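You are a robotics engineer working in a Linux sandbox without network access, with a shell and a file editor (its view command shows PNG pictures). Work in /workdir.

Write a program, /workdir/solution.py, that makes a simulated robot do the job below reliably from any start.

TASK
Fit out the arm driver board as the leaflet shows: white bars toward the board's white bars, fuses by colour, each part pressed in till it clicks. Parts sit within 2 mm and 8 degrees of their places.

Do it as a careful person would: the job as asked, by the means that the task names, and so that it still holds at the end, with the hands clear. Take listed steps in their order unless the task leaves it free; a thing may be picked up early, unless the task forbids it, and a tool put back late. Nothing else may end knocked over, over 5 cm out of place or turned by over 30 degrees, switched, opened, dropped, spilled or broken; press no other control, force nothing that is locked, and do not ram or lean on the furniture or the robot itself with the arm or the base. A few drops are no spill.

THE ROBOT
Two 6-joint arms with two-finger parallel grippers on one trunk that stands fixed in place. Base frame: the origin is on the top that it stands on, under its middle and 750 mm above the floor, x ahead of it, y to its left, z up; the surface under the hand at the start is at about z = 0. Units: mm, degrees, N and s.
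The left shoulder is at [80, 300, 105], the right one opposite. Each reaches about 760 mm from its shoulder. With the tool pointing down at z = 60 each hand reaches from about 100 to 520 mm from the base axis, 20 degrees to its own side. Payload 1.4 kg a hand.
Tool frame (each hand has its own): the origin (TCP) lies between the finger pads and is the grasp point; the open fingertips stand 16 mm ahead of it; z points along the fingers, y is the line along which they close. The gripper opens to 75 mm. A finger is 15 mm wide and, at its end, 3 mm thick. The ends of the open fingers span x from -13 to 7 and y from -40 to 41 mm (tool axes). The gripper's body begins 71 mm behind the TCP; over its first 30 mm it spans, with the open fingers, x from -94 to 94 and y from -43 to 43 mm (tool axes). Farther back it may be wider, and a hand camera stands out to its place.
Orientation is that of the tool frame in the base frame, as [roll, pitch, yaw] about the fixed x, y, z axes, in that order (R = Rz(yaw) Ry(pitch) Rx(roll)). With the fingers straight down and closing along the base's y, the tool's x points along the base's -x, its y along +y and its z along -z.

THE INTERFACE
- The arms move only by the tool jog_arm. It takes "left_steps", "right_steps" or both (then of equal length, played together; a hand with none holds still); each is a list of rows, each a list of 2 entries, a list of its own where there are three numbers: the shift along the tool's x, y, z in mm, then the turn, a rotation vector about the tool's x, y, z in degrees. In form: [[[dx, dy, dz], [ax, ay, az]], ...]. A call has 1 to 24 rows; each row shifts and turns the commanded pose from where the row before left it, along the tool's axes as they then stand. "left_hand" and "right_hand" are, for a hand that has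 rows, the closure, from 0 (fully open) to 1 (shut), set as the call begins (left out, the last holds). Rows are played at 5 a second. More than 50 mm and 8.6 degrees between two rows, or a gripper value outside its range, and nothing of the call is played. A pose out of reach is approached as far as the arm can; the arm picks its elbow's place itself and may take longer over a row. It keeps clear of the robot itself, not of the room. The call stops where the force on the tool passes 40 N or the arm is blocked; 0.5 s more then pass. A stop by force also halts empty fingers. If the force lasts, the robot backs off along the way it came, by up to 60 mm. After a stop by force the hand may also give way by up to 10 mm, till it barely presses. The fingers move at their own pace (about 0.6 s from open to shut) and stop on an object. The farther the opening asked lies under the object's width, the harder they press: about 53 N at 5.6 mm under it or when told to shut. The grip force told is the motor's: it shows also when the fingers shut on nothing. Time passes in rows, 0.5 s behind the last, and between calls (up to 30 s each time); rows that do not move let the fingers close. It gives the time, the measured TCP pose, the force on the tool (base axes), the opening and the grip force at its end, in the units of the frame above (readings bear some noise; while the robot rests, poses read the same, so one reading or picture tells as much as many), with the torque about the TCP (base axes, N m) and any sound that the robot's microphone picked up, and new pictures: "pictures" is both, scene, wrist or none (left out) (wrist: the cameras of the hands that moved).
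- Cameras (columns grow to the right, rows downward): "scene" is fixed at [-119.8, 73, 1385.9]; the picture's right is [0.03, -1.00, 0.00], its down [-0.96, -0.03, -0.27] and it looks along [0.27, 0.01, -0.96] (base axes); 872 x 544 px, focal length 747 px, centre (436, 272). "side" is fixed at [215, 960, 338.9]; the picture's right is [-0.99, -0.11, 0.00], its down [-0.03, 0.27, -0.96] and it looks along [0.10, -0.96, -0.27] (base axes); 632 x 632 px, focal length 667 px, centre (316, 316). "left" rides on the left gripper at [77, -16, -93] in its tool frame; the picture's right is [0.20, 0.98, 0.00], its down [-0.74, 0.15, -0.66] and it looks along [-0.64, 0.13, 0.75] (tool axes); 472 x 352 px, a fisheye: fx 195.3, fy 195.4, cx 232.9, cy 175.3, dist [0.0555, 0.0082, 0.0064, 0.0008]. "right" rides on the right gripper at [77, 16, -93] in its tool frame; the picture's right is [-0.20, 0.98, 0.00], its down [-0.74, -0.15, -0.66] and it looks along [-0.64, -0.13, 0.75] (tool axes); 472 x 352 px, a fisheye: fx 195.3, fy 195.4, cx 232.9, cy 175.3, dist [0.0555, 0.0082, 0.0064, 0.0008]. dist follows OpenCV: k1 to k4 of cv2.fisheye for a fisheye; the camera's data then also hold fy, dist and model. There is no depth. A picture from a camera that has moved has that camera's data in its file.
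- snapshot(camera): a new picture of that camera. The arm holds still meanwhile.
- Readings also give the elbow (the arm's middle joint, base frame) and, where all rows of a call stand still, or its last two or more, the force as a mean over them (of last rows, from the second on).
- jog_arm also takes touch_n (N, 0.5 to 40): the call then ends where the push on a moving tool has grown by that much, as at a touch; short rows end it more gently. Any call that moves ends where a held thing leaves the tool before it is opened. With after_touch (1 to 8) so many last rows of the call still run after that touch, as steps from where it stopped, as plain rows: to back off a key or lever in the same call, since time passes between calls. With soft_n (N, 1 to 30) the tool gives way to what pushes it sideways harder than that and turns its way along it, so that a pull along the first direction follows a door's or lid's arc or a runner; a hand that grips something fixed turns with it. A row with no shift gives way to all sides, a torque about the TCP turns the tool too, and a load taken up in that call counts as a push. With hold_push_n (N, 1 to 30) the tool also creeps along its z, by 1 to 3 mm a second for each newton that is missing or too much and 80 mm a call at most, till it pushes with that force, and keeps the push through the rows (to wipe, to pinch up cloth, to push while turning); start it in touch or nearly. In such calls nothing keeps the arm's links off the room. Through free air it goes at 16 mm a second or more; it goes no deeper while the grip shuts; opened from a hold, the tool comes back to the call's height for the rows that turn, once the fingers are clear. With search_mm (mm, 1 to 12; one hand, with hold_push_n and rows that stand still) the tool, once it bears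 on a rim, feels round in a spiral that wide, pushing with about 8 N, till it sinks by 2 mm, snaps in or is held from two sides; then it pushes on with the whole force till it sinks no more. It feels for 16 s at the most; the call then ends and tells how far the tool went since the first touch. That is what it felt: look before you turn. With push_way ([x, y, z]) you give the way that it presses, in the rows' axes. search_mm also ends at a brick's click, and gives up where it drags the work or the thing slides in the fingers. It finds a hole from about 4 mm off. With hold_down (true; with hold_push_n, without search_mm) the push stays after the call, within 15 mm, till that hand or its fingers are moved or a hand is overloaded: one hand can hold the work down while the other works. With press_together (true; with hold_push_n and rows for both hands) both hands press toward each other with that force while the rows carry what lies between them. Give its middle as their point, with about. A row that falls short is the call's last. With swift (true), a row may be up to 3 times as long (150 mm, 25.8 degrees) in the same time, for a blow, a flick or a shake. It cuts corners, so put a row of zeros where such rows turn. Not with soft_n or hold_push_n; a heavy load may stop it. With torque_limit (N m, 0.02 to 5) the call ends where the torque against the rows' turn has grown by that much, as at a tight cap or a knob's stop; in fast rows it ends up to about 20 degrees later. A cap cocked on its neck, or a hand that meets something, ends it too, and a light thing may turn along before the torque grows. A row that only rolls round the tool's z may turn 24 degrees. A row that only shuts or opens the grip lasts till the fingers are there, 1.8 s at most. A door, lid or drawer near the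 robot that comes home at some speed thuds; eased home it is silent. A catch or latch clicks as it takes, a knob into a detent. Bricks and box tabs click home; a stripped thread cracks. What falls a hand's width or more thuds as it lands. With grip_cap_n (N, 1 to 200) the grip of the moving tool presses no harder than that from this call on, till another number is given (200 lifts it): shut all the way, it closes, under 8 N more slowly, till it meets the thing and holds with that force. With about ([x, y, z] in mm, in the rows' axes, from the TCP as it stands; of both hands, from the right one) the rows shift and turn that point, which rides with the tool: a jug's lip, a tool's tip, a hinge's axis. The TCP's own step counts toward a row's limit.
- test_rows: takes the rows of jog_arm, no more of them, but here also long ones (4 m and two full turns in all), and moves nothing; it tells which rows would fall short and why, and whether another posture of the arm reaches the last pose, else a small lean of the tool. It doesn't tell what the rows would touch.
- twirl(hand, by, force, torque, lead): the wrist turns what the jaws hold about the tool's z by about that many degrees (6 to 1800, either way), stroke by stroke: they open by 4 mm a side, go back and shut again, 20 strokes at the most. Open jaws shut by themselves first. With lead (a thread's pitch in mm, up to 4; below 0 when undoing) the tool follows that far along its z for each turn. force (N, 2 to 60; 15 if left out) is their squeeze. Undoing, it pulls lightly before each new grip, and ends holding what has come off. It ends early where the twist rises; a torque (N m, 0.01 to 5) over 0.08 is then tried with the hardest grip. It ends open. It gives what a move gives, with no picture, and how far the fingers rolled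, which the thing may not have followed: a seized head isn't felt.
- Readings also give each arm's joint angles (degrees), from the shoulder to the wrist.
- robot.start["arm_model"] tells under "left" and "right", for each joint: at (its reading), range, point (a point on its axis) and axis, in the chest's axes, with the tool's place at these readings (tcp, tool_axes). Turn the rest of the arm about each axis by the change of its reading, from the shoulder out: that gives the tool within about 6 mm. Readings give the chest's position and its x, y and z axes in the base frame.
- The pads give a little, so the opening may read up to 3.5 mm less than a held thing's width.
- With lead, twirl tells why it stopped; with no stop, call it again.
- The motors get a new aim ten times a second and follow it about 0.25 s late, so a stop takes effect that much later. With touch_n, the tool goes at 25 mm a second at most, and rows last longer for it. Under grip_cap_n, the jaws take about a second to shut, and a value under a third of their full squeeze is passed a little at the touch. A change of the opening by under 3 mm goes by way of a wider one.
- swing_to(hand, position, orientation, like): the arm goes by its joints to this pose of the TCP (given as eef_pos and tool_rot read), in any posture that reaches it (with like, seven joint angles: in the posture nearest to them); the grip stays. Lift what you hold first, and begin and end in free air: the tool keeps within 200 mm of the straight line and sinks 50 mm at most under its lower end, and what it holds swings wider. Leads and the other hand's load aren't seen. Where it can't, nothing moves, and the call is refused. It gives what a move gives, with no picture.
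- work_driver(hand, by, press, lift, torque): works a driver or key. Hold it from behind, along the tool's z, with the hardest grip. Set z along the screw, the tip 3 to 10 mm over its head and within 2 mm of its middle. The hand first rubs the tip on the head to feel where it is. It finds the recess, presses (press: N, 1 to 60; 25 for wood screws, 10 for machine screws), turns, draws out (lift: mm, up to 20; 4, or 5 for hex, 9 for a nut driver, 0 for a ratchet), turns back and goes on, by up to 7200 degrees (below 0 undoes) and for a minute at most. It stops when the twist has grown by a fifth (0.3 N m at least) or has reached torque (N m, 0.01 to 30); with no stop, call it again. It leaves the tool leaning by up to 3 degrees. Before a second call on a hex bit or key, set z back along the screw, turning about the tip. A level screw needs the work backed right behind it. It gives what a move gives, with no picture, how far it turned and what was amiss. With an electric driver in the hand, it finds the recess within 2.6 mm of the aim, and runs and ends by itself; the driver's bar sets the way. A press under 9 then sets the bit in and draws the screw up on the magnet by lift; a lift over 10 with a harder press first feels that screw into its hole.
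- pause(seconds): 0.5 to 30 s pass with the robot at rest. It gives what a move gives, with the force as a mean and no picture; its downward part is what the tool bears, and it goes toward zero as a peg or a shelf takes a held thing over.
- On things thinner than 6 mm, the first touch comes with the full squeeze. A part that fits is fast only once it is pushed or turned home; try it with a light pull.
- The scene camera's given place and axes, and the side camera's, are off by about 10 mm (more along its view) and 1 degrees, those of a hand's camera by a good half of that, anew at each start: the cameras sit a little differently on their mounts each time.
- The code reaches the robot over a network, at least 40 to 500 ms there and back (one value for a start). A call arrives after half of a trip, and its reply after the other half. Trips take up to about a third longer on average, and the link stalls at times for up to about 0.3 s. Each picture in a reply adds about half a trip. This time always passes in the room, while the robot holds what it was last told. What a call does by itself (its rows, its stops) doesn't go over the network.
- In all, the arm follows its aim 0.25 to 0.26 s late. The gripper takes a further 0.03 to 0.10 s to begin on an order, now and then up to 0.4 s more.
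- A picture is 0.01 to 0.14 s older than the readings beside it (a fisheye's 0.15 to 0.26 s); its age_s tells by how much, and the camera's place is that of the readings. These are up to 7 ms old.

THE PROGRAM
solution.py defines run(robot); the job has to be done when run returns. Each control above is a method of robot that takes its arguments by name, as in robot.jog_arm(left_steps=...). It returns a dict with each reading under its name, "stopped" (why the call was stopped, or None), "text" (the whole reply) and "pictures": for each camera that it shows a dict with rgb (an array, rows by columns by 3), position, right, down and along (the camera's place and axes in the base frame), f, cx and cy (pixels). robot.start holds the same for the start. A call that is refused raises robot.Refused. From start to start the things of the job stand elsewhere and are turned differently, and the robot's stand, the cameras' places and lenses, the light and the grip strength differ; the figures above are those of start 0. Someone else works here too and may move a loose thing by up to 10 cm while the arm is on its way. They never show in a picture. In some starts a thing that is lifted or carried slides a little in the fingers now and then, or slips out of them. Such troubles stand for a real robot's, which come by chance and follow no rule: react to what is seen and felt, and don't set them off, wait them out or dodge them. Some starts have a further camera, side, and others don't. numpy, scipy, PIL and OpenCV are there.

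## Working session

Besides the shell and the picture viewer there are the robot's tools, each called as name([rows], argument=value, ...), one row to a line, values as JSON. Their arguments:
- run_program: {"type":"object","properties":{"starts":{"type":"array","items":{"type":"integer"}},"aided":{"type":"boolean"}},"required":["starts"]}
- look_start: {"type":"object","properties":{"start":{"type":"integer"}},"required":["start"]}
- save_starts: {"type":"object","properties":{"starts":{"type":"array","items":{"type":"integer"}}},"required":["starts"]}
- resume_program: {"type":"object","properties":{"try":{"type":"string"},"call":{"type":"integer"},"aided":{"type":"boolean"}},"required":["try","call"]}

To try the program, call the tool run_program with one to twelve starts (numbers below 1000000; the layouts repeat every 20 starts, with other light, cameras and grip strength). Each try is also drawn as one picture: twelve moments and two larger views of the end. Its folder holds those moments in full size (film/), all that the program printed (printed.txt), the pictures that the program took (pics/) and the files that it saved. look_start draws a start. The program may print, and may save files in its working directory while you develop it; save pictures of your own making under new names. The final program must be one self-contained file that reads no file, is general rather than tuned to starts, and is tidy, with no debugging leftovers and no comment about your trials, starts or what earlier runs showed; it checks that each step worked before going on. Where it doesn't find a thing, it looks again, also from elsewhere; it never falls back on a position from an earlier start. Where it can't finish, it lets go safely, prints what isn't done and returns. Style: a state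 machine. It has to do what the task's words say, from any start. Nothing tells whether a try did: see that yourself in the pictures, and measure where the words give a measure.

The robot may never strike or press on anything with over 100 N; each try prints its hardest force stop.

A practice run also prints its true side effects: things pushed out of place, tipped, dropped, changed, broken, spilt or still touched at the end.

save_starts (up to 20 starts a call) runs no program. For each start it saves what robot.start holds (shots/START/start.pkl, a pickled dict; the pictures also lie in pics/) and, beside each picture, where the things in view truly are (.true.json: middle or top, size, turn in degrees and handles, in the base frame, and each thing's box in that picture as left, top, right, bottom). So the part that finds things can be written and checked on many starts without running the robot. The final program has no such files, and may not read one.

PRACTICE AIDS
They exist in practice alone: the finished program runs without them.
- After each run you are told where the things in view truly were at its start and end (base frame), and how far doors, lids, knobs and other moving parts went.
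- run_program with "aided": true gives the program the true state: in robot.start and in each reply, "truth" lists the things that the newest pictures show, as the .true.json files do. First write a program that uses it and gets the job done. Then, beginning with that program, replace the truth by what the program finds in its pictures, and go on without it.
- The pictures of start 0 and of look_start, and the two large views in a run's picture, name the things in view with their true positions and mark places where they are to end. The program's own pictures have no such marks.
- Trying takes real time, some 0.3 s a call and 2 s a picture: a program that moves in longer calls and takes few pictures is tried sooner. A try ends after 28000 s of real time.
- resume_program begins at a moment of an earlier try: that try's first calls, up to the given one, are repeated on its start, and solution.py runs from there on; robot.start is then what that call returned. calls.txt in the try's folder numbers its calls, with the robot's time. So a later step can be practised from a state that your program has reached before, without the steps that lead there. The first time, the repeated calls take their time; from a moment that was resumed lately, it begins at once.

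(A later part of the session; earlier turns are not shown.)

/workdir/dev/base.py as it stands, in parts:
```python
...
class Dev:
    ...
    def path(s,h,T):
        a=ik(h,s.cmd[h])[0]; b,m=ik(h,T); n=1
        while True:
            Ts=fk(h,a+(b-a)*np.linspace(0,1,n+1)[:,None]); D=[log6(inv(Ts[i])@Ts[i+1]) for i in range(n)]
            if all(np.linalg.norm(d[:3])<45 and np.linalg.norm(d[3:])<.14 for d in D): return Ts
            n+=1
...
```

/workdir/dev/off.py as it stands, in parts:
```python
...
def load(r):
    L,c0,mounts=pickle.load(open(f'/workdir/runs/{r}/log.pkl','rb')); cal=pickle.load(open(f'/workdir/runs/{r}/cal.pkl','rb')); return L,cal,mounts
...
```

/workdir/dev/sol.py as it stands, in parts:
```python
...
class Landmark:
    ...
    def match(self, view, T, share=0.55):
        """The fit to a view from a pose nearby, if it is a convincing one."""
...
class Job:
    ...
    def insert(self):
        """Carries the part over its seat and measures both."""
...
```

```bash
cd /workdir && head -60 runs/019_start2/dev.txt | cut -c1-200; grep -n '\*\*' runs/019_start2/dev.txt | awk '{$1="";$2="";$3=""; print}' | sort | uniq -c | sort -rn
```

```text
[0 0s cpu 1] start 
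[2 2s cpu 1] survey 
     relay [ 194.55 -356.12   15.85] 229
     relay [479.46  -9.4   16.61] 93
     plug [ 331.14 -395.59   14.79] 162
     plug [ 445.37 -203.16   14.69] 117
     yellow fuse [ 188.07 -251.22    2.87] 88
     blue fuse [ 221.74 -427.31   10.45] 117
     red fuse [ 238.61 -342.03    4.75] 101
     driver [255.25 194.84  18.08] 98
     driver [305.35 301.48  18.01] 96
     driver [180.01 -68.54  14.13] 92
     driver [335.    60.6   12.57] 18
     processor [469.7  147.11  15.61] 187
     display [414.48 352.05  14.39] 71
[27 108s cpu 34] choose 
[27 108s cpu 34] locate display
   measure display [415.71 352.02  12.51] ag 0.82 ex 1234 col 0.45 tilt 5
[29 140s cpu 35] decide display
   plan 3.2 seat[ 3. -6.] | l w34 g8 c1.2 p[ 0. -7. 23.] z[ 0.   0.5 -0.9] | l w34 g7 c1.9 p[ 0. -7. 23.] z[ 0.   0.5 -0.9]
[29 140s cpu 36] pick display
   31 hover d[-2.13 -1.37 -0.28 -0.16  1.21 -0.38] ag 0.89 ex 1242
      trim [-0.3   0.45  0.12]
   34 at d[ 1.04 -0.29  0.8   0.06  0.19  0.26]
   35 grip gap 32.9 of 33.8, error [-1.04  0.   -0.8  -0.   -0.19 -0.  ]
   36 held d[-0.38  2.25  1.31  2.79 -1.74  1.67] ag 0.55 ex 542
[36 157s cpu 36] route display
   plan 1.7 seat[ 3. -6.] | l w34 g0 c0.0 p[ 1. -9. 21.] z[-0.   0.5 -0.9] | l w34 g7 c1.7 p[ 1. -9. 21.] z[-0.   0.5 -0.9]
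[36 157s cpu 36] insert display
   37 board d[-0.51 -0.11  0.26  0.17 -0.1   0.11] ag 0.54 ex 7807
[37 161s cpu 37] find_board display
   ** 37 the board is not where it was
[39 168s cpu 38] route display
   plan 1.7 seat[ 3. -6.] | l w34 g0 c0.0 p[ 1. -9. 21.] z[-0.   0.5 -0.9] | l w34 g7 c1.7 p[ 1. -9. 21.] z[-0.   0.5 -0.9]
[39 168s cpu 38] insert display
   40 board d[-0.49 -0.28  0.2   0.14  0.02  0.03] ag 0.54 ex 7783
[40 172s cpu 39] find_board display
   ** 40 the board is not where it was
[42 179s cpu 39] route display
   plan 1.7 seat[ 3. -6.] | l w34 g0 c0.0 p[ 1. -9. 21.] z[-0.   0.5 -0.9] | l w34 g7 c1.7 p[ 1. -9. 21.] z[-0.   0.5 -0.9]
[42 179s cpu 39] insert display
   43 board d[-0.62 -0.49  0.12  0.02  0.02 -0.05] ag 0.55 ex 8392
   43 held d[ 0.36 -0.39  0.03 -0.78  0.31  0.18] ag 0.79 ex 1092
[43 183s cpu 41] align display
   44 board NONE
[45 188s cpu 41] route display
   plan 1.8 seat[ 3. -6.] | l w34 g0 c0.0 p[ 0. -9. 21.] z[-0.   0.5 -0.9] | l w34 g7 c1.8 p[ 0. -9. 21.] z[-0.   0.5 -0.9]
[45 188s cpu 42] insert display
   46 board d[-0.63 -0.41 -0.09  0.09  0.07 -0.1 ] ag 0.54 ex 8604
[46 190s cpu 42] find_board display
   ** 46 the board is not where it was
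[48 196s cpu 43] route display
   plan 1.8 seat[ 3. -6.] | l w34 g0 c0.0 p[ 0. -9. 21.] z[-0.   0.5 -0.9] | l w34 g7 c1.8 p[ 0. -9. 21.] z[-0.   0.5 -0.9]
[48 196s cpu 43] insert display
   49 board d[ 0.03  0.13  0.93  0.18 -0.   -0.09] ag 0.53 ex 7651
[49 200s cpu 44] find_board display
   ** 49 the board is not where it was
[51 208s cpu 44] route display
   plan 1.8 seat[ 3. -6.] | l w34 g0 c0.0 p[ 0. -9. 21.] z[-0.   0.5 -0.9] | l w34 g7 c1.8 p[ 0. -9. 21.] z[-0.   0.5 -0.9]
[51 208s cpu 45] insert display
     35    it did not click
     34    the board is not where it was
      5    the fingers stopped at 0.0 mm, not at 4.5 mm
      5    none is in sight
      3    it is not where it was
      1    the fingers stopped at 0.0 mm, not at 18.4 mm
      1    the fingers stopped at 0.0 mm, not at 15.5 mm
      1    press: stopped in row 9 (left hand): the held thing left the tool; the commanded pose is now the measured one
      1    press: stopped in row 10 (right hand): the force on the tool passed its limit at 40 N (the readings are from after the stop); the commanded pose is now the measured one
      1    no way to its seat as it is held
      1    it slipped out of the fingers
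```

View /workdir/runs/019_start2/film.png

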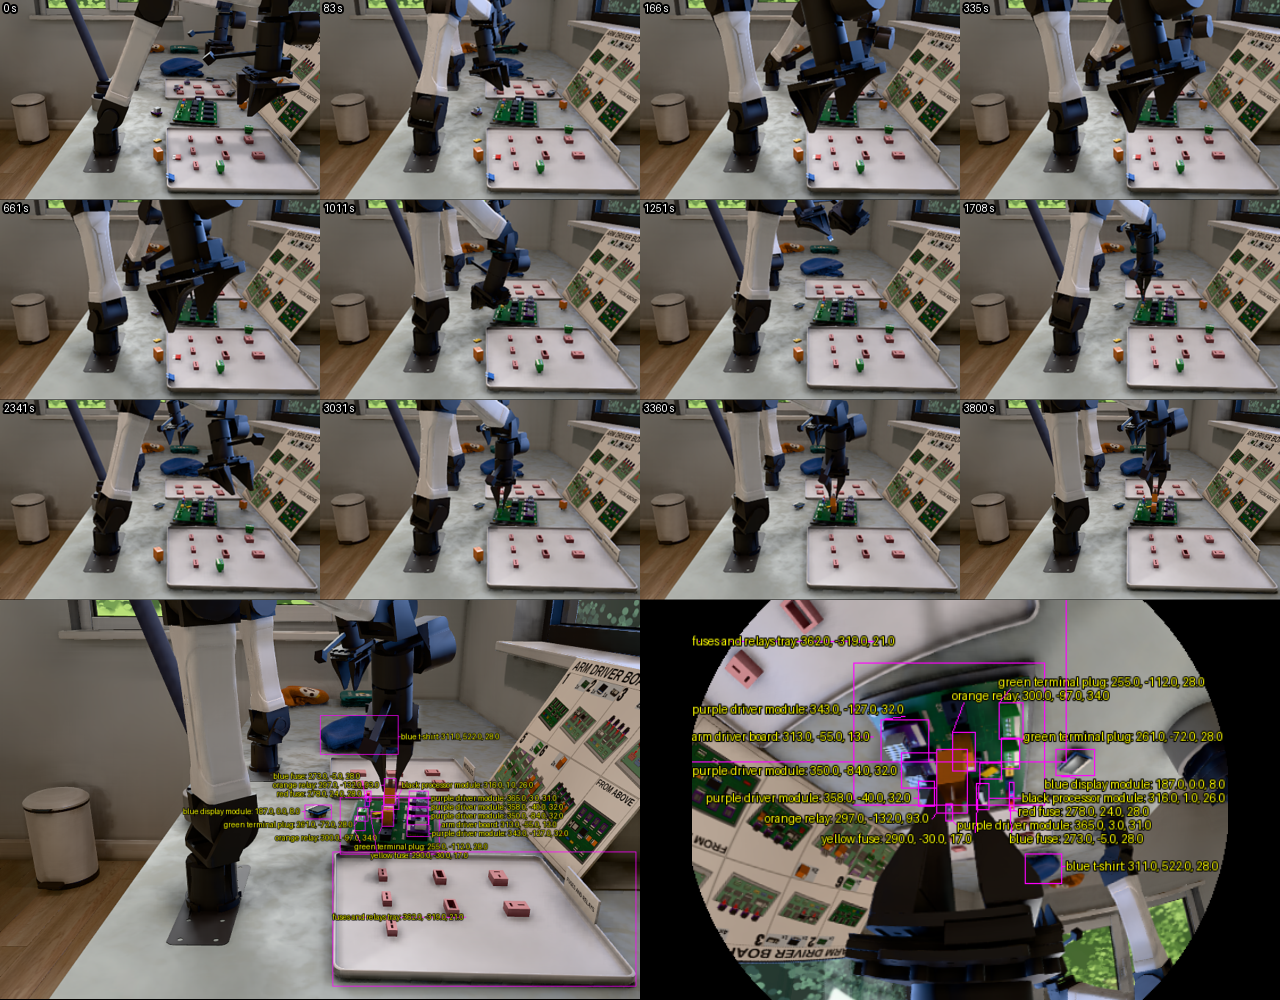

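```bash
cd /workdir && ls runs/019_start2/pics | wc -l; python3 - <<'EOF'
import os,glob,pickle,numpy as np,sys
sys.path.insert(0,'dev')
r='runs/019_start2'
fs=sorted(glob.glob(r+'/st/*.pkl'),key=os.path.getmtime)
V,tr,F=pickle.load(open(r+'/log.pkl','rb'))
pn=np.array([v['n'] for v in V])
rows=[]
for f in fs:
    n=int(os.path.basename(f).split('_')[0]); t=float(f.split('_')[-1][:-4]); nr=sum(len(k.get('left_steps',k.get('right_steps',[]))) for i,_,k,_ in tr if i<=n)
    rows.append((n,(pn<=n).sum(),t,nr,os.path.getmtime(f)))
A=np.diff(np.array(rows),axis=0); print(len(A),A.sum(0))
print(np.linalg.lstsq(A[:,:4],A[:,4],rcond=None)[0])
for d in sorted(glob.glob('runs/010_*'))+sorted(glob.glob('runs/007_*')):
    ts=[os.path.getmtime(x) for x in glob.glob(d+'/**',recursive=True)]; print(d,int(min(ts))%100000,int(max(ts))%100000,len(glob.glob(d+'/pics/*.png')))
EOF
head -5 runs/019_start2/calls.txt | cut -c1-200; nproc; uptime
```

```text
1216
270 [1374.          584.         3692.7        9741.         5952.98671293]
[ 1.85398998  2.29102001  1.05774173 -0.1828468 ]
runs/010_start10 0 50126 62
runs/010_start13 0 50131 72
runs/010_start17 0 50115 62
runs/010_start19 0 50109 62
runs/010_start3 0 49604 54
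runs/010_start5 0 50095 62
runs/007_start17 0 47817 13
runs/007_start2 0 47820 13
runs/007_start5 0 47813 12
1 1.0 s swing_to
2 2.0 s swing_to
3 4.7 s jog_arm
4 6.9 s jog_arm
5 10.3 s jog_arm
2
 21:35:31 up  6:06,  0 users,  load average: 0.29, 0.18, 0.11
```

```bash
cd /workdir && python3 - <<'EOF'
import os,glob
for d in sorted(glob.glob('runs/010_*'))+sorted(glob.glob('runs/007_*'))+['runs/009_start2','runs/011_start2','runs/017_start2','runs/018_start2']:
    ts=sorted(t for t in [os.path.getmtime(x) for x in glob.glob(d+'/**',recursive=True)] if t>1e6); c=open(d+'/calls.txt').read().split('\n')[-2]
    print(d,int(ts[0])%100000,int(ts[-1])%100000,int(ts[-1]-ts[0]),len(glob.glob(d+'/pics/*.png')),c)
EOF
grep -v trim runs/019_start2/dev.txt | awk '/^\[/{if($0~/ (pick|hand_over|set_down|release|search|survey|let_go|lose|recover)/)print}' | tr '\n' ' ' | sed 's/cpu [0-9]*//g'
```

```text
runs/010_start10 49334 50126 791 62 67 223.1 s jog_arm
runs/010_start13 49329 50131 802 72 81 299.6 s jog_arm
runs/010_start17 49371 50115 744 62 66 216.5 s jog_arm
runs/010_start19 49375 50109 734 62 67 230.7 s jog_arm
runs/010_start3 49334 49604 270 54 57 193.3 s jog_arm
runs/010_start5 49334 50095 761 62 68 219.5 s jog_arm
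runs/007_start17 47774 47817 42 13 15 23.2 s jog_arm
runs/007_start2 47775 47820 45 13 15 26.9 s jog_arm
runs/007_start5 47773 47813 39 12 13 21.6 s jog_arm
runs/009_start2 48580 50101 1521 102 116 401.4 s jog_arm
runs/011_start2 51769 51980 210 29 39 173.2 s jog_arm
runs/017_start2 53437 53643 206 1 110 296.7 s jog_arm
runs/018_start2 53769 54197 427 26 164 388.2 s jog_arm
[2 2s ] survey  [29 140s ] pick display [156 600s ] let_go display [156 600s ] set_down display [163 620s ] pick processor [186 668s ] release processor [190 681s ] pick driver [207 721s ] release driver [211 732s ] pick driver [256 819s ] release driver [262 839s ] pick driver [276 871s ] release driver [280 884s ] pick driver [288 906s ] hand_over driver [314 969s ] release driver [319 984s ] pick red fuse [325 1004s ] set_down red fuse [333 1033s ] search red fuse [340 1063s ] pick red fuse [346 1077s ] hand_over red fuse [369 1132s ] release red fuse [374 1149s ] pick blue fuse [387 1179s ] search blue fuse [394 1214s ] pick blue fuse [400 1227s ] hand_over blue fuse [556 1509s ] let_go blue fuse [556 1509s ] set_down blue fuse [567 1532s ] pick blue fuse [574 1550s ] hand_over blue fuse [721 1822s ] let_go blue fuse [721 1822s ] set_down blue fuse [728 1839s ] pick blue fuse [738 1865s ] hand_over blue fuse [795 1983s ] release blue fuse [799 1997s ] pick yellow fuse [805 2011s ] hand_over yellow fuse [820 2048s ] hand_over yellow fuse [832 2078s ] hand_over yellow fuse [849 2118s ] hand_over yellow fuse [863 2149s ] hand_over yellow fuse [877 2181s ] hand_over yellow fuse [898 2234s ] recover yellow fuse [900 2236s ] lose yellow fuse [900 2236s ] search yellow fuse [905 2260s ] survey yellow fuse [933 2376s ] survey yellow fuse [959 2506s ] search yellow fuse [963 2526s ] survey yellow fuse [988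 2628s ] survey yellow fuse [1017 2764s ] survey yellow fuse [1044 2902s ] pick plug [1065 2952s ] release plug [1069 2965s ] pick plug [1144 3111s ] recover plug [1152 3128s ] release plug [1156 3139s ] pick relay [1167 3168s ] release relay [1171 3179s ] pick relay [1179 3207s ] set_down relay [1189 3245s ] pick relay [1200 3272s ] hand_over relay [1211 3296s ] hand_over relay 
```

```bash
cd /workdir && R=runs/019_start2; grep ' board d' $R/dev.txt | awk '{print $(NF-2)}' | sort -n | awk '{a[NR]=$1}END{print a[1],a[int(NR*.05)],a[int(NR*.25)],a[int(NR*.5)],a[int(NR*.75)],a[NR]}'; grep -c 'board NONE' $R/dev.txt; sed -n '/^\[163 /,/^\[262 /p' $R/dev.txt | grep -v trim | cut -c1-150 | head -120
```

```text
0.47 0.48 0.54 0.58 0.67 0.79
20
[163 620s cpu 100] decide processor
   plan 0.5 seat[-56.  -6.] | l w24 g12 c0.2 p[-1.  0. 24.] z[ 0.  0. -1.] | l w24 g7 c0.3 p[-1.  0. 24.] z[ 0.  0. -1.]
[163 620s cpu 100] pick processor
   164 hover d[-1.81  1.17  0.53 -0.63  3.18  0.99] ag 0.92 ex 2203
   167 at d[ 1.    0.29  2.42  0.28  0.18 -0.34]
   168 grip gap 22.8 of 23.5, error [-0.99 -0.   -2.42 -0.   -0.18  0.  ]
   169 held d[-0.02 -0.04 -0.75  0.09 -0.38 -0.53] ag 0.82 ex 1577
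[169 636s cpu 101] route processor
   plan 0.3 seat[-56.  -6.] | l w24 g0 c0.0 p[-2.  0. 22.] z[-0. -0. -1.] | l w24 g7 c0.3 p[-2.  0. 22.] z[-0. -0. -1.]
[169 636s cpu 101] insert processor
   170 board d[-0.21  0.55 -0.43 -0.06  0.03  0.01] ag 0.73 ex 4968
   170 held d[-0.08 -0.03  0.04 -0.08  0.2   0.25] ag 0.77 ex 1184
[170 639s cpu 102] align processor
   171 board d[ 0.13  0.01 -0.09 -0.12 -0.21  0.19] ag 0.69 ex 4532
   171 held d[ 0.41 -0.17 -0.03 -0.43 -1.02 -0.67] ag 0.78 ex 1244
   171 offset [ 1.92  2.39 13.27  0.47 -1.6  -1.  ]
   175 low [ 0.84  0.56  5.83 -0.07 -1.28 -0.15]
[175 649s cpu 102] press processor
   176 push 16 N, offset [-0.31 -0.48  2.59  0.34 -1.39 -0.05]
   178 board d[-0.02 -0.34  0.91  0.11  0.1  -0.39] ag 0.68 ex 3985
   178 held d[ 0.13 -0.04  0.02 -0.41 -0.08 -0.17] ag 0.76 ex 1079
   178 offset [-0.14 -0.5   3.5  -0.08 -1.57  0.07]
   ** 179 it did not click
[180 657s cpu 103] align processor
   181 board d[ 0.62 -0.45 -0.54 -0.21 -0.05 -0.05] ag 0.69 ex 4067
   181 held d[ 0.03  0.1  -0.06  0.19  0.01  0.2 ] ag 0.76 ex 1138
   181 offset [ 0.87 -0.43 11.08  1.09 -0.8   0.54]
   184 low [-0.   -0.21  7.42  1.1  -0.5   0.63]
[184 664s cpu 104] press processor
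   ! 185 heard : snap
   185 push 16 N, offset [-1.43  0.4  -0.83  1.92  0.17  0.48]
[186 668s cpu 104] release processor
   188 board d[-0.84 -0.71 -0.16 -0.15  0.24 -0.03] ag 0.76 ex 5256
   188 seated d[-0.98 -0.58  1.5   1.72  0.73  0.54] ag 0.90 ex 1620
[188 672s cpu 104] choose processor
[188 672s cpu 104] locate driver
   measure driver [255.24 194.49  19.27] ag 0.75 ex 616 col 0.48 tilt 5
[190 681s cpu 106] decide driver
   plan 0.5 seat[-66.  41.] | l w17 g12 c0.1 p[ 0. -0. 31.] z[ 0.   0.3 -1. ] | l w17 g7 c0.4 p[ 0. -0. 31.] z[ 0.   0.3 -1. ]
[190 681s cpu 107] pick driver
   192 hover d[-0.06 -0.82  0.25 -0.55  0.45  0.03] ag 0.86 ex 833
   195 at d[ 0.95 -0.97  0.81 -0.01  0.22 -0.35]
   196 grip gap 16.1 of 16.8, error [-0.96  0.   -0.82  0.   -0.22  0.  ]
   197 held d[-0.64  1.81 -0.72  1.42  0.53 -0.14] ag 0.80 ex 866
[197 699s cpu 107] route driver
   plan 0.3 seat[-66.  41.] | l w17 g0 c0.0 p[ 0. -2. 31.] z[ 0.   0.2 -1. ] | l w17 g7 c0.3 p[ 0. -2. 31.] z[ 0.   0.2 -1. ]
[197 699s cpu 107] insert driver
   198 board d[ 1.24  1.3   0.81  0.05 -0.02  0.25] ag 0.70 ex 7240
   198 held d[-0.21  0.19  0.94  2.36  0.95  0.37] ag 0.72 ex 793
[198 704s cpu 108] align driver
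   199 board d[-1.2  -0.65 -1.19 -0.08 -0.04 -0.01] ag 0.66 ex 6665
   199 held d[ 0.08  0.66 -0.07  1.66 -0.   -0.32] ag 0.71 ex 846
   199 offset [ 2.9  -1.36  9.35  2.37 -0.28 -0.61]
   205 low [-0.27  0.03  5.19  2.04  0.27 -0.6 ]
[205 717s cpu 109] press driver
   ! 206 heard : snap
   206 push 16 N, offset [ 0.04  1.   -2.49  2.53  0.04 -0.75]
[207 721s cpu 109] release driver
   209 board d[ 0.03 -1.25  0.21 -0.1   0.08 -0.49] ag 0.72 ex 9157
   209 seated d[ 0.35  0.   -0.66 -0.37 -1.46 -0.84] ag 0.76 ex 867
[209 724s cpu 109] choose driver
[209 724s cpu 109] locate driver
   measure driver [303.79 301.56  17.92] ag 0.78 ex 658 col 0.49 tilt 2
[211 732s cpu 110] decide driver
   plan 1.9 seat[-22.  41.] | l w17 g12 c1.1 p[ 0. -0. 33.] z[ 0.   0.3 -1. ] | l w17 g7 c0.8 p[ 0. -0. 33.] z[ 0.   0.3 -1. ]
[211 732s cpu 111] pick driver
   213 hover d[-0.49  0.31 -0.64  0.43  0.45 -0.18] ag 0.87 ex 883
   216 at d[ 0.05 -0.12  1.38 -0.05 -0.34 -0.2 ]
   217 grip gap 16.1 of 16.8, error [-0.06  0.   -1.38  0.    0.34  0.  ]
   218 held d[-0.56  1.15  0.72  3.7   0.59 -0.36] ag 0.81 ex 908
[218 749s cpu 111] route driver
   plan 0.2 seat[-22.  41.] | l w17 g0 c0.0 p[ 0.  1. 31.] z[ 0.   0.2 -1. ] | l w17 g7 c0.2 p[ 0.  1. 31.] z[ 0.   0.2 -1. ]
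[218 749s cpu 111] insert driver
   219 board d[ 0.65  0.19 -0.42 -0.01 -0.17  0.13] ag 0.73 ex 9284
   219 held d[-0.12  0.16  0.48  1.39  0.35  0.22] ag 0.77 ex 857
[219 754s cpu 112] align driver
   220 board d[-0.98 -0.45 -0.9  -0.14  0.11  0.05] ag 0.71 ex 8936
   220 held d[ 0.09  0.34 -0.1   0.66  0.    0.05] ag 0.77 ex 939
   220 offset [ 2.18 -0.1  10.56  1.36 -0.61 -0.4 ]
   229 low [-0.46 -1.12  5.62  0.69 -0.05 -0.34]
[229 772s cpu 113] press driver
   230 push 16 N, offset [ 0.13 -1.2   3.73  1.54 -0.96 -0.34]
   232 board d[ 1.2   0.08  1.52  0.23 -0.06  0.02] ag 0.70 ex 8287
   232 held d[ 0.05 -0.03 -0.14 -0.41 -0.12  0.16] ag 0.81 ex 944
   232 offset [-0.17 -1.4   4.39  1.09 -1.14 -0.33]
   ** 233 it did not click
[234 780s cpu 114] align driver
   235 board d[-0.2  -0.76 -0.71 -0.14  0.07 -0.43] ag 0.71 ex 9154
   235 held d[ 0.04 -0.03  0.16  0.27 -0.26 -0.18] ag 0.82 ex 920
   235 offset [ 0.   -0.15 11.05  0.76 -0.65  0.11]
   239 low [ 1.09  0.14  5.89  0.37 -0.6   0.56]
[239 789s cpu 115] press driver
   240 push 16 N, offset [ 1.2  -0.3   2.54  1.16 -1.1   0.63]
   242 board d[ 0.14  0.26  0.46  0.15  0.06 -0.14] ag 0.70 ex 8541
   242 held d[ 0.13  0.06 -0.    0.03 -0.13  0.06] ag 0.80 ex 964
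   242 offset [ 0.74 -0.06  4.42  1.23 -1.29  0.72]
   ** 243 it did not click
[244 798s cpu 116] align driver
   245 board d[ 0.01  0.6  -0.09 -0.25 -0.13  0.59] ag 0.71 ex 9069
   245 held d[ 0.03 -0.21  0.18 -0.11 -0.15 -0.16] ag 0.82 ex 908
   245 offset [ 0.83 -0.08 10.73  0.65 -0.1  -0.48]
   254 low [-0.03  0.6   5.31  0.56  0.62 -0.93]
[254 815s cpu 117] press driver
   ! 255 heard : snap
   255 push 16 N, offset [ 0.3   1.3  -2.26  1.33  0.18 -1.03]
[256 819s cpu 117] release driver
   258 board d[-1.13 -0.39  0.02 -0.04  0.08 -0.33] ag 0.74 ex 9673
   258 seated d[ 0.38  0.18  0.64 -0.03  0.03 -0.88] ag 0.78 ex 930
[258 822s cpu 117] choose driver
[258 822s cpu 117] locate driver
   measure driver [178.41 -69.18  15.09] ag 0.69 ex 551 col 0.25 tilt 1
   measure display [185.56   1.54   6.35] ag 0.79 ex 709 col 0.31 tilt 1
[262 839s cpu 119] decide driver
```

```bash
cd /workdir && cat tmp/show.py; R=runs/019_start2; ls $R/pics | sed -n 1,12p; python3 tmp/show.py 1.5 1 $R/m/037_board.png $R/m/036_held.png
```

```text
import sys,glob,cv2,numpy as np
sys.path.insert(0,'/workdir/dev')
# usage: show.py scale cols files...
sc=float(sys.argv[1]); cols=int(sys.argv[2]); ims=[]
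for g in sys.argv[3:]:
    crop=None
    if '@' in g: g,c=g.split('@'); crop=list(map(int,c.split(',')))
    for f in sorted(glob.glob(g)):
        im=cv2.imread(f)
        if crop: im=im[crop[1]:crop[3],crop[0]:crop[2]]
        im=cv2.resize(im,None,fx=sc,fy=sc,interpolation=cv2.INTER_CUBIC if sc>1 else cv2.INTER_AREA); cv2.putText(im,f.split('/')[-1][:-4],(2,10),0,.4,(0,255,255)); ims.append(im)
h=max(i.shape[0] for i in ims); w=max(i.shape[1] for i in ims)
M=np.zeros((h*((len(ims)+cols-1)//cols),w*cols,3),np.uint8)
for j,i in enumerate(ims): M[j//cols*h:j//cols*h+i.shape[0],j%cols*w:j%cols*w+i.shape[1]]=i
cv2.imwrite('/workdir/tmp/s.png',M); print(M.shape)
000_left.json
000_left.png
000_right.json
000_right.png
000_scene.json
000_scene.png
000_side.json
000_side.png
004_left.json
004_left.png
006_left.json
006_left.png
(516, 957, 3)
```

View /workdir/tmp/s.png

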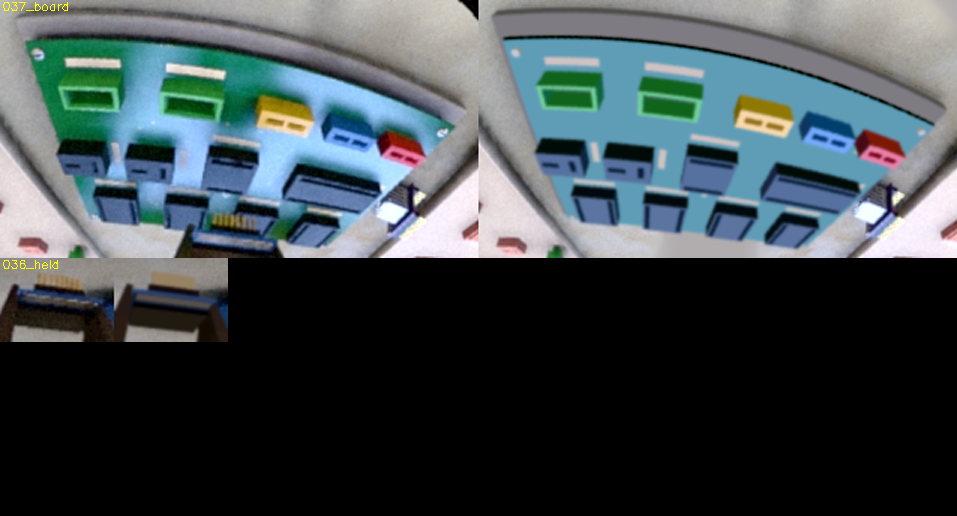

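```bash
cd /workdir && cat > tmp/ins.py <<'EOF'
import sys,re
for f in sys.argv[1:]:
    L=open(f+'/dev.txt').read().split('\n'); cur=None
    for l in L:
        m=re.match(r'\[(\d+) .*\] (\w+) (.*)',l)
        if m:
            if cur and 'push' in cur and m[2]!='press': print(cur); cur=None
            if m[2]=='align': cur='%4s %-4s'%(m[1],m[3][:4]); tr=0
            if m[2]=='insert' and plan: print('   ',plan); plan=None
        if 'plan' in l: plan=l.split('|')[-1]
        if cur is None: continue
        v=lambda:' '.join('%5.1f'%float(x) for x in re.findall(r'-?[\d.]+',l[l.rindex('['):]))
        if 'trim' in l: tr+=1
        if ' low ' in l: cur+=' t%d low %s'%(tr-1,v())
        if 'snap' in l: cur+=' SNAP'
        if ' push ' in l: cur+=' push%s'%l.split()[2]+v()[:17]
        elif ' offset ' in l and 'push' in cur: cur+=' seen '+v()
EOF
python3 tmp/ins.py runs/019_start2 | cut -c1-150
```

```text
     l w34 g7 c1.7 p[ 1. -9. 21.] z[-0.   0.5 -0.9]
     l w34 g7 c1.7 p[ 1. -9. 21.] z[-0.   0.5 -0.9]
     l w34 g7 c1.7 p[ 1. -9. 21.] z[-0.   0.5 -0.9]
     l w34 g7 c1.8 p[ 0. -9. 21.] z[-0.   0.5 -0.9]
     l w34 g7 c1.8 p[ 0. -9. 21.] z[-0.   0.5 -0.9]
     l w34 g7 c1.8 p[ 0. -9. 21.] z[-0.   0.5 -0.9]
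     l w34 g7 c1.8 p[ 0. -9. 21.] z[-0.   0.5 -0.9]
     l w34 g7 c1.8 p[ 0. -9. 21.] z[-0.   0.5 -0.9]
     l w34 g7 c1.8 p[ 0. -9. 21.] z[-0.   0.5 -0.9]
     l w34 g7 c1.8 p[ 0. -9. 21.] z[-0.   0.5 -0.9]
     l w34 g7 c1.8 p[ 0. -9. 21.] z[-0.   0.5 -0.9]
     l w34 g7 c1.8 p[ 0. -9. 21.] z[-0.   0.5 -0.9]
     l w34 g7 c1.8 p[ 0. -9. 21.] z[-0.   0.5 -0.9]
     l w34 g7 c1.8 p[ 0. -9. 21.] z[-0.   0.5 -0.9]
     l w34 g7 c1.8 p[ 0. -9. 21.] z[-0.   0.5 -0.9]
     l w34 g7 c1.8 p[ 0. -9. 21.] z[-0.   0.5 -0.9]
     l w34 g7 c1.8 p[ 0. -9. 21.] z[-0.   0.5 -0.9]
     l w34 g7 c1.8 p[ 0. -9. 21.] z[-0.   0.5 -0.9]
     l w34 g7 c1.8 p[ 0. -9. 21.] z[-0.   0.5 -0.9]
     l w34 g7 c1.8 p[ 0. -9. 21.] z[-0.   0.5 -0.9]
     l w34 g7 c1.8 p[ 0. -9. 21.] z[-0.   0.5 -0.9]
     l w34 g7 c1.8 p[ 0. -9. 21.] z[-0.   0.5 -0.9]
     l w34 g7 c1.8 p[ 0. -9. 21.] z[-0.   0.5 -0.9]
     l w34 g7 c1.8 p[ 0. -9. 21.] z[-0.   0.5 -0.9]
     l w34 g7 c1.8 p[ 0. -9. 21.] z[-0.   0.5 -0.9]
     l w34 g7 c1.8 p[ 0. -9. 21.] z[-0.   0.5 -0.9]
     l w34 g7 c1.8 p[ 0. -9. 21.] z[-0.   0.5 -0.9]
     l w34 g7 c1.8 p[ 0. -9. 21.] z[-0.   0.5 -0.9]
     l w34 g7 c1.8 p[ 0. -8. 21.] z[-0.   0.5 -0.9]
     l w34 g7 c1.8 p[ 0. -8. 21.] z[-0.   0.5 -0.9]
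     l w34 g7 c1.8 p[ 0. -8. 21.] z[-0.   0.5 -0.9]
     l w34 g7 c1.8 p[ 0. -8. 21.] z[-0.   0.5 -0.9]
     l w34 g7 c1.8 p[ 0. -8. 21.] z[-0.   0.5 -0.9]
     l w34 g7 c1.8 p[ 0. -8. 21.] z[-0.   0.5 -0.9]
     l w34 g7 c1.8 p[ 0. -8. 21.] z[-0.   0.5 -0.9]
     l w24 g7 c0.3 p[-2.  0. 22.] z[-0. -0. -1.]
 170 proc t3 low   0.8   0.6   5.8  -0.1  -1.3  -0.1 push16 -0.3  -0.5   2.6 seen  -0.1  -0.5   3.5  -0.1  -1.6   0.1
 180 proc t2 low  -0.0  -0.2   7.4   1.1  -0.5   0.6 SNAP push16 -1.4   0.4  -0.8
     l w17 g7 c0.3 p[ 0. -2. 31.] z[ 0.   0.2 -1. ]
 198 driv t5 low  -0.3   0.0   5.2   2.0   0.3  -0.6 SNAP push16  0.0   1.0  -2.5
     l w17 g7 c0.2 p[ 0.  1. 31.] z[ 0.   0.2 -1. ]
 219 driv t7 low  -0.5  -1.1   5.6   0.7  -0.1  -0.3 push16  0.1  -1.2   3.7 seen  -0.2  -1.4   4.4   1.1  -1.1  -0.3
 234 driv t3 low   1.1   0.1   5.9   0.4  -0.6   0.6 push16  1.2  -0.3   2.5 seen   0.7  -0.1   4.4   1.2  -1.3   0.7
 244 driv t7 low  -0.0   0.6   5.3   0.6   0.6  -0.9 SNAP push16  0.3   1.3  -2.3
     r w17 g7 c0.1 p[-0.  4. 31.] z[-0.  -0.1 -1. ]
 269 driv t3 low  -0.0   0.9   6.2   0.4   0.2   0.9 SNAP push16 -0.1  -0.1  -0.9
     r w17 g7 c0.3 p[-0.  6. 29.] z[ 0. -0. -1.]
 304 driv t6 low  -0.1  -0.2   5.1   0.5  -0.8  -0.4 SNAP push16 -0.2   0.1  -1.9
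     l w4 g7 c0.0 p[-3.  0. 28.] z[ 0. -0. -1.]
 364 red  t1 low  -0.6  -1.2   7.7   0.2  -0.5   0.6 SNAP push16 -1.1  -0.9   0.2
     l w4 g7 c0.3 p[ 4. -2. 27.] z[-0.2  0.  -1. ]
 412 blue t7 low  -1.3  -0.9  11.6  -0.8   0.7   0.9 push16 -2.4  -0.7  10.4 seen  -2.0  -1.1  11.7  -1.3   1.2   1.2
 427 blue t7 low  -0.4   0.2  11.4  -0.5   0.3  -0.6 push16 -2.3   1.1   3.8 seen  -3.7   0.5   5.6  -0.7   2.0  -0.6
 442 blue t7 low  -0.6  -1.6  11.7  -0.9   1.2   0.9 push16 -1.4  -1.6  10.2 seen  -1.0  -2.1  11.5  -1.4   2.6   1.1
 457 blue t7 low  -2.0  -0.5  11.2  -0.9   1.2  -0.6 push16 -3.1   0.3   3.5 seen  -4.4   0.5   5.0  -1.5   2.4  -0.8
 471 blue t3 low  -1.8   0.9  11.3  -0.2   1.5   0.8 push16 -4.3   0.4   3.0 seen  -5.0   0.2   4.9  -0.4   2.4   1.2
 481 blue t5 low  -0.4  -2.2  11.7  -0.7   1.1  -0.7 push16 -1.1  -2.8  10.2 seen  -1.6  -2.9  12.0  -1.0   2.0  -0.8
 493 blue t3 low  -1.0  -1.1  11.5  -0.7   0.8   0.4 push16 -1.6  -0.7  10.0 seen  -1.2  -1.2  11.5  -1.4   1.8   0.3
 503 blue t3 low  -0.9  -1.2  11.3  -0.8   0.8  -0.8 push16 -1.7  -1.4  10.1 seen  -1.7  -2.0  11.6  -1.2   1.8  -0.9
 513 blue t4 low  -0.3  -0.7  11.3  -0.8   1.2   0.6 push16 -1.1  -0.4  10.1 seen  -1.0  -0.9  11.3  -1.2   1.6   0.8
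 524 blue t7 low  -1.1  -0.8  10.9  -0.8   0.8  -0.9 push16 -1.8  -0.7   9.5 seen  -2.5  -0.9  11.1  -1.3   1.3  -0.8
 539 blue t2 low  -0.8   0.3  10.9  -0.5   0.8   0.3 push16 -1.1  -0.0   9.7 seen  -0.9  -0.7  10.8  -1.4   1.7   0.7
 548 blue t0 low  -1.5  -1.6  11.2  -0.3   0.8  -0.5 push16 -1.9  -2.5   9.9 seen  -3.0  -5.4   4.9  -1.7   1.6  -0.6
     r w4 g7 c0.3 p[ 5.  1. 27.] z[-0.2  0.  -1. ]
 590 blue t7 low   0.3  -1.4  10.4   0.5   0.2  -0.6 push16 -1.2  -1.2   9.4 seen  -2.2  -0.7  10.4   1.0   1.0  -0.7
 605 blue t6 low   0.4  -0.1  10.6  -0.2   1.4   0.8 push16 -0.1  -0.1   9.5 seen  -0.5   0.3  10.5   0.4   2.6   0.8
 618 blue t2 low  -0.1  -0.5  10.2  -0.1   0.8  -0.5 push16 -0.8  -1.0   8.9 seen  -1.8  -0.8  10.5   0.4   2.2  -0.6
 627 blue t4 low  -2.0  -0.5  10.0  -0.2   0.8   0.1 push16 -4.6  -0.2   2.9 seen  -5.0  -1.2   3.9   0.0   2.1  -0.9 push30 -5.5  -2.7  -0.9
 639 blue t4 low  -0.1   2.4   9.3  -0.1   0.8   0.7 push16 -1.5   2.4   8.1 seen  -2.1   4.0   3.7   0.5   1.6   0.7 push30 -7.5   6.1  -3.0
 651 blue t7 low  -1.3  -1.1   9.8   0.1  -0.4  -0.5 push16 -3.3  -0.2   8.8 seen  -3.9   0.5   9.8   0.8   0.5  -0.5
 665 blue t2 low  -0.3   0.4  10.3  -0.2   0.7   1.2 push16 -1.3   0.2   9.2 seen  -1.4   0.7  10.0   0.2   1.5   1.2
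 674 blue t2 low  -1.1  -0.9   9.9   0.3   0.7  -0.6 push16 -4.5  -1.1   2.6 seen  -5.3  -0.7   3.5   0.7   2.0  -0.8 push30 -5.7  -1.7  -1.4
 684 blue t2 low   0.4   0.0   9.5  -0.8   0.1  -0.4 push16 -0.8   0.2   8.6 seen  -1.2   0.3   9.8  -0.3   1.0  -1.0
 693 blue t1 low  -0.9   0.6   9.5   0.3  -0.0   0.6 push16 -1.5   0.4   8.5 seen  -1.8   0.6   9.7   0.9   0.7  -0.2
 701 blue t4 low   0.1   1.8   9.8   0.3   0.7   0.9 push16 -0.7   1.7   8.6 seen  -1.1   2.2   9.6   0.9   1.8   0.9
 712 blue t1 low  -0.2  -1.3   9.8   0.3   1.2  -0.5 push16 -1.1  -0.9   8.9 seen  -1.9  -0.1  10.0   1.0   2.3   0.2
     r w4 g7 c0.2 p[-5. -1. 26.] z[ 0.2  0.  -1. ]
 751 blue t6 low   1.9   0.2  11.7  -0.4  -0.3  -0.4 push16  2.5   0.4  10.7 seen   3.1   0.5  12.1  -1.1  -1.5  -0.3
 764 blue t7 low   0.4  -0.9  11.7  -0.2  -1.1   0.9 push16  1.5  -0.2  10.5 seen   1.5  -1.5  11.5  -0.7  -2.0   1.0
 778 blue t3 low   2.3   0.1  11.0  -0.4  -0.8  -0.5 push16  4.0   0.8   3.4 seen   4.8   0.4   1.9  -1.1  -5.4  -0.2 push30  5.6   0.6  -1.2
 789 blue t2 low  -0.3  -0.3   8.6  -0.6  -0.6   0.5 SNAP push16  1.8  -0.4   1.4
     l w4 g7 c0.3 p[-3.  1. 30.] z[ 0.2 -0.  -1. ]
     r w22 g7 c0.8 p[-0.  0. 31.] z[ 0.   0.3 -1. ]
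1055 plug t6 low  -0.3  -0.0   8.6  -0.3  -1.3   1.0 SNAP push16  0.7   1.4  -0.6
     r w14 g7 c0.0 p[ 2.  0. 30.] z[ 0. -0. -1.]
1077 plug t5 low  -0.4  -0.1  10.1   0.3   1.2   0.6 push16  3.1  -2.2   5.5 seen   4.0  -2.3   6.0   0.5  -0.0   0.5 push30  6.1  -3.1   2.1
1090 plug t5 low   0.6   0.3   9.7  -2.0 -11.8   0.1 push16 -1.4   0.5   4.2 seen  -0.9   0.2   2.3  -3.2 -15.5  -1.4 push30  1.0  -2.2  -2.9
1103 plug t2 low   0.1  -0.7   8.3  -0.3 -13.4   0.2 push16  0.4  -1.3  -0.6 seen  -0.5   0.2  -0.1   0.2 -12.2  -0.1 push30  0.7  -1.8  -5.5
1113 plug t2 low   0.0  -1.4   8.3   0.4   1.9   0.3 push16 -2.6  -3.6   2.0
1122 plug t7 low   0.3   0.7   8.4   0.6   1.4  -0.4 push16 -5.2   3.5   1.9 seen  -6.9   5.0   3.0   1.9   3.5   0.1 push30-11.7   5.8  -1.1
1137 plug t1 low  -1.0  -1.4   8.3   0.0   2.3   0.3 push16-11.5   6.0   1.9 seen -12.3   6.5   3.6   1.6   5.3   0.7
     r w14 g7 c1.2 p[ 6. -1. 33.] z[-0.4  0.  -0.9]
     r w14 g7 c0.0 p[ 3. -0. 30.] z[-0.  0. -1.]
1148 plug t0 low   1.0   1.2   6.0   0.5  -1.1   0.7 SNAP push16 -0.7   0.1  -2.5
     r w16 g7 c0.0 p[ 3. -0. 33.] z[-0.1 -0.  -1. ]
1163 rela t0 low   0.9  -0.7   8.1  -0.1  -0.1   0.2 SNAP push16  0.6  -1.0  -0.4
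     r w16 g7 c0.7 p[ 6. -0. 41.] z[-0.3 -0.  -0.9]
     r w16 g7 c0.7 p[ 5. -0. 40.] z[-0.3 -0.  -0.9]
     r w16 g7 c0.7 p[ 5. -0. 40.] z[-0.3 -0.  -0.9]
     r w16 g7 c0.7 p[ 4.  0. 40.] z[-0.3  0.  -0.9]
     r w16 g7 c0.6 p[ 4.  0. 40.] z[-0.3  0.  -0.9]
     r w16 g7 c0.6 p[ 4.  0. 39.] z[-0.3 -0.  -0.9]
     r w16 g7 c0.6 p[ 4.  0. 39.] z[-0.3 -0.  -0.9]
     r w16 g7 c0.6 p[ 3.  0. 39.] z[-0.3 -0.  -0.9]
     r w16 g7 c0.6 p[ 3.  0. 39.] z[-0.3 -0.  -0.9]
     r w16 g7 c0.6 p[ 3.  0. 39.] z[-0.3 -0.  -0.9]
     r w16 g7 c0.6 p[ 3.  0. 39.] z[-0.3 -0.  -0.9]
     r w16 g7 c0.6 p[ 3.  0. 39.] z[-0.3  0.  -0.9]
     r w16 g7 c0.6 p[ 3.  0. 39.] z[-0.3  0.  -0.9]
     r w16 g7 c0.6 p[ 3.  0. 39.] z[-0.3  0.  -0.9]
     r w16 g7 c0.6 p[ 3.  0. 39.] z[-0.3  0.  -0.9]
     r w16 g7 c0.6 p[ 3.  0. 39.] z[-0.3  0.  -0.9]
     r w16 g7 c0.6 p[ 3.  0. 39.] z[-0.3  0.  -0.9]
     r w16 g7 c0.6 p[ 3.  0. 39.] z[-0.3  0.  -0.9]
     r w16 g7 c0.6 p[ 3.  0. 39.] z[-0.3  0.  -0.9]
     r w16 g7 c0.6 p[ 3.  0. 39.] z[-0.3  0.  -0.9]
     r w16 g7 c0.6 p[ 3.  0. 39.] z[-0.3  0.  -0.9]
     r w16 g7 c0.6 p[ 3.  0. 39.] z[-0.3  0.  -0.9]
     r w16 g7 c0.6 p[ 3.  0. 39.] z[-0.3  0.  -0.9]
     r w16 g7 c0.6 p[ 4.  0. 39.] z[-0.3  0.  -0.9]
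     r w16 g7 c0.6 p[ 3.  0. 39.] z[-0.3  0.  -0.9]
     r w16 g7 c0.6 p[ 3.  0. 39.] z[-0.3  0.  -0.9]
     r w16 g7 c0.6 p[ 4.  0. 39.] z[-0.3  0.  -0.9]
     r w16 g7 c0.6 p[ 3.  0. 39.] z[-0.3  0.  -0.9]
     r w16 g7 c0.6 p[ 3.  0. 39.] z[-0.3  0.  -1. ]
     r w16 g7 c0.6 p[ 3.  0. 39.] z[-0.3  0.  -0.9]
     r w16 g7 c0.6 p[ 3.  0. 39.] z[-0.3  0.  -0.9]
     r w16 g7 c0.6 p[ 3.  0. 39.] z[-0.3  0.  -0.9]
     r w16 g7 c0.6 p[ 3.  0. 39.] z[-0.3  0.  -1. ]
     r w16 g7 c0.6 p[ 3.  0. 39.] z[-0.3  0.  -0.9]
     r w16 g7 c0.6 p[ 3.  0. 39.] z[-0.3  0.  -0.9]
     r w16 g7 c0.6 p[ 4.  0. 39.] z[-0.3  0.  -0.9]
     r w16 g7 c0.6 p[ 3.  0. 39.] z[-0.3  0.  -0.9]
     r w16 g7 c0.6 p[ 4.  0. 39.] z[-0.3  0.  -0.9]
     r w16 g7 c0.6 p[ 4.  0. 39.] z[-0.3  0.  -0.9]
     r w16 g7 c0.6 p[ 3.  0. 39.] z[-0.3  0.  -0.9]
     r w16 g7 c0.6 p[ 3.  0. 39.] z[-0.3  0.  -0.9]
     r w16 g7 c0.6 p[ 4.  0. 39.] z[-0.3  0.  -0.9]
     r w16 g7 c0.6 p[ 3.  0. 39.] z[-0.3  0.  -1. ]
     r w16 g7 c0.6 p[ 3.  0. 39.] z[-0.3  0.  -1. ]
     r w16 g7 c0.6 p[ 3.  0. 39.] z[-0.3  0.  -1. ]
     r w16 g7 c0.6 p[ 3.  0. 39.] z[-0.3  0.  -1. ]
     r w16 g7 c0.6 p[ 3.  0. 39.] z[-0.3  0.  -0.9]
     r w16 g7 c0.6 p[ 3.  0. 39.] z[-0.3  0.  -0.9]
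     r w16 g7 c0.6 p[ 3.  0. 39.] z[-0.3  0.  -0.9]
     r w16 g7 c0.6 p[ 3.  0. 39.] z[-0.3  0.  -0.9]
     r w16 g7 c0.6 p[ 3.  0. 39.] z[-0.3  0.  -1. ]
     r w16 g7 c0.6 p[ 3.  0. 39.] z[-0.3  0.  -0.9]
     r w16 g7 c0.6 p[ 3.  0. 39.] z[-0.3  0.  -0.9]
     r w16 g7 c0.6 p[ 3.  0. 39.] z[-0.3  0.  -0.9]
     r w16 g7 c0.6 p[ 3.  0. 39.] z[-0.3  0.  -0.9]
     r w16 g7 c0.6 p[ 3.  0. 39.] z[-0.3  0.  -0.9]
     r w16 g7 c0.6 p[ 4.  0. 39.] z[-0.3  0.  -0.9]
     r w16 g7 c0.6 p[ 4.  0. 39.] z[-0.3  0.  -0.9]
```

```bash
cd /workdir && R=runs/019_start2; sed -n '/^\[394 /,/^\[412 /p' $R/dev.txt | grep -v trim | cut -c1-170; ls $R/m | awk -F_ '$1>=340 && $1<=428' | tr '\n' ' '; python3 tmp/show.py 4 3 $R/m/{364,365,412,413,425,590,751}_held.png $R/m/40[34]_offered.png
```

```text
[394 1214s cpu 164] decide blue fuse
   plan 5.0 hand[314. 132. 148.] | r w18 g12 c0.4 p[  0. -14.  11.] z[ 0.   1.  -0.3] | l w4 g7 c0.5 p[-1.  0. 28.] z[ 0.  0. -1.]
[394 1214s cpu 164] pick blue fuse
   395 hover d[-0.74 -0.73 -1.33 -4.75  1.06  0.72] ag 0.65 ex 488
   398 at d[-0.45 -0.18 -0.99  0.4   0.05 -0.01]
   399 grip gap 17.1 of 18.4, error [ 0.45  0.    0.99 -0.   -0.05  0.  ]
   400 held d[-0.42  1.65 -2.61 -0.07 -0.62  1.35] ag 0.65 ex 362
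[400 1227s cpu 165] route blue fuse
   plan 4.6 hand[301.  78. 230.] | r w18 g0 c0.0 p[  0. -17.  14.] z[ 0.   1.  -0.3] | l w4 g7 c0.7 p[ 4.  0. 27.] z[-0.3  0.  -1. ]
[400 1227s cpu 165] hand_over blue fuse
   401 held d[ 0.03  0.2   0.45  3.89  0.53 -0.93] ag 0.56 ex 349 | slid d[ 0.1  -0.58  1.08  1.23  0.34 -0.66] ex 372
   403 both d[ 4.87  2.51  3.55  2.36 -1.75 -1.38] ag 0.57 ex 796
   403 offered d[-0.64 -2.02  1.51  1.93  1.44  0.88] ag 0.59 ex 130
   404 both d[ 6.61  2.77  4.68  1.68 -2.14 -3.92] ag 0.61 ex 574
   404 offered d[ 0.1  -1.61  0.77 -2.55  2.08  3.67] ag 0.53 ex 151
   406 at d[ 0.17 -0.17  1.8   0.24 -0.22  0.13]
   407 grip gap 3.8 of 4.5, error [-0.18  0.   -1.8  -0.    0.22 -0.  ]
   410 held d[-1.18  0.69 -1.84 -2.52  1.64 -1.1 ] ag 0.48 ex 167 | slid d[-2.63 -0.68 -3.31  1.4  -1.74  1.2 ] ex 192
[410 1252s cpu 165] route blue fuse
   plan 0.3 seat[-42. -48.] | l w4 g0 c0.0 p[ 4. -2. 27.] z[-0.2  0.  -1. ] | l w4 g7 c0.3 p[ 4. -2. 27.] z[-0.2  0.  -1. ]
[410 1252s cpu 166] insert blue fuse
   412 board d[-0.79  1.54  0.33  0.02 -0.34  0.48] ag 0.74 ex 7884
   412 held d[-0.14 -0.1  -0.19 -0.14  0.38 -0.24] ag 0.57 ex 115 | slid d[-1.27 -0.19 -1.31 -0.11 -0.15 -0.62] ex 122
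[412 1260s cpu 166] align blue fuse
341_hover.png 346_held.png 348_held.png 350_both.png 350_offered.png 351_both.png 351_offered.png 362_held.png 364_board.png 364_held.png 365_board.png 365_held.png 371_board.png 371_seated.png 375_hover.png 395_hover.png 400_held.png 401_held.png 403_both.png 403_offered.png 404_both.png 404_offered.png 410_held.png 412_board.png 412_held.png 413_board.png 413_held.png 425_board.png 425_held.png 428_board.png 428_held.png (612, 720, 3)
```

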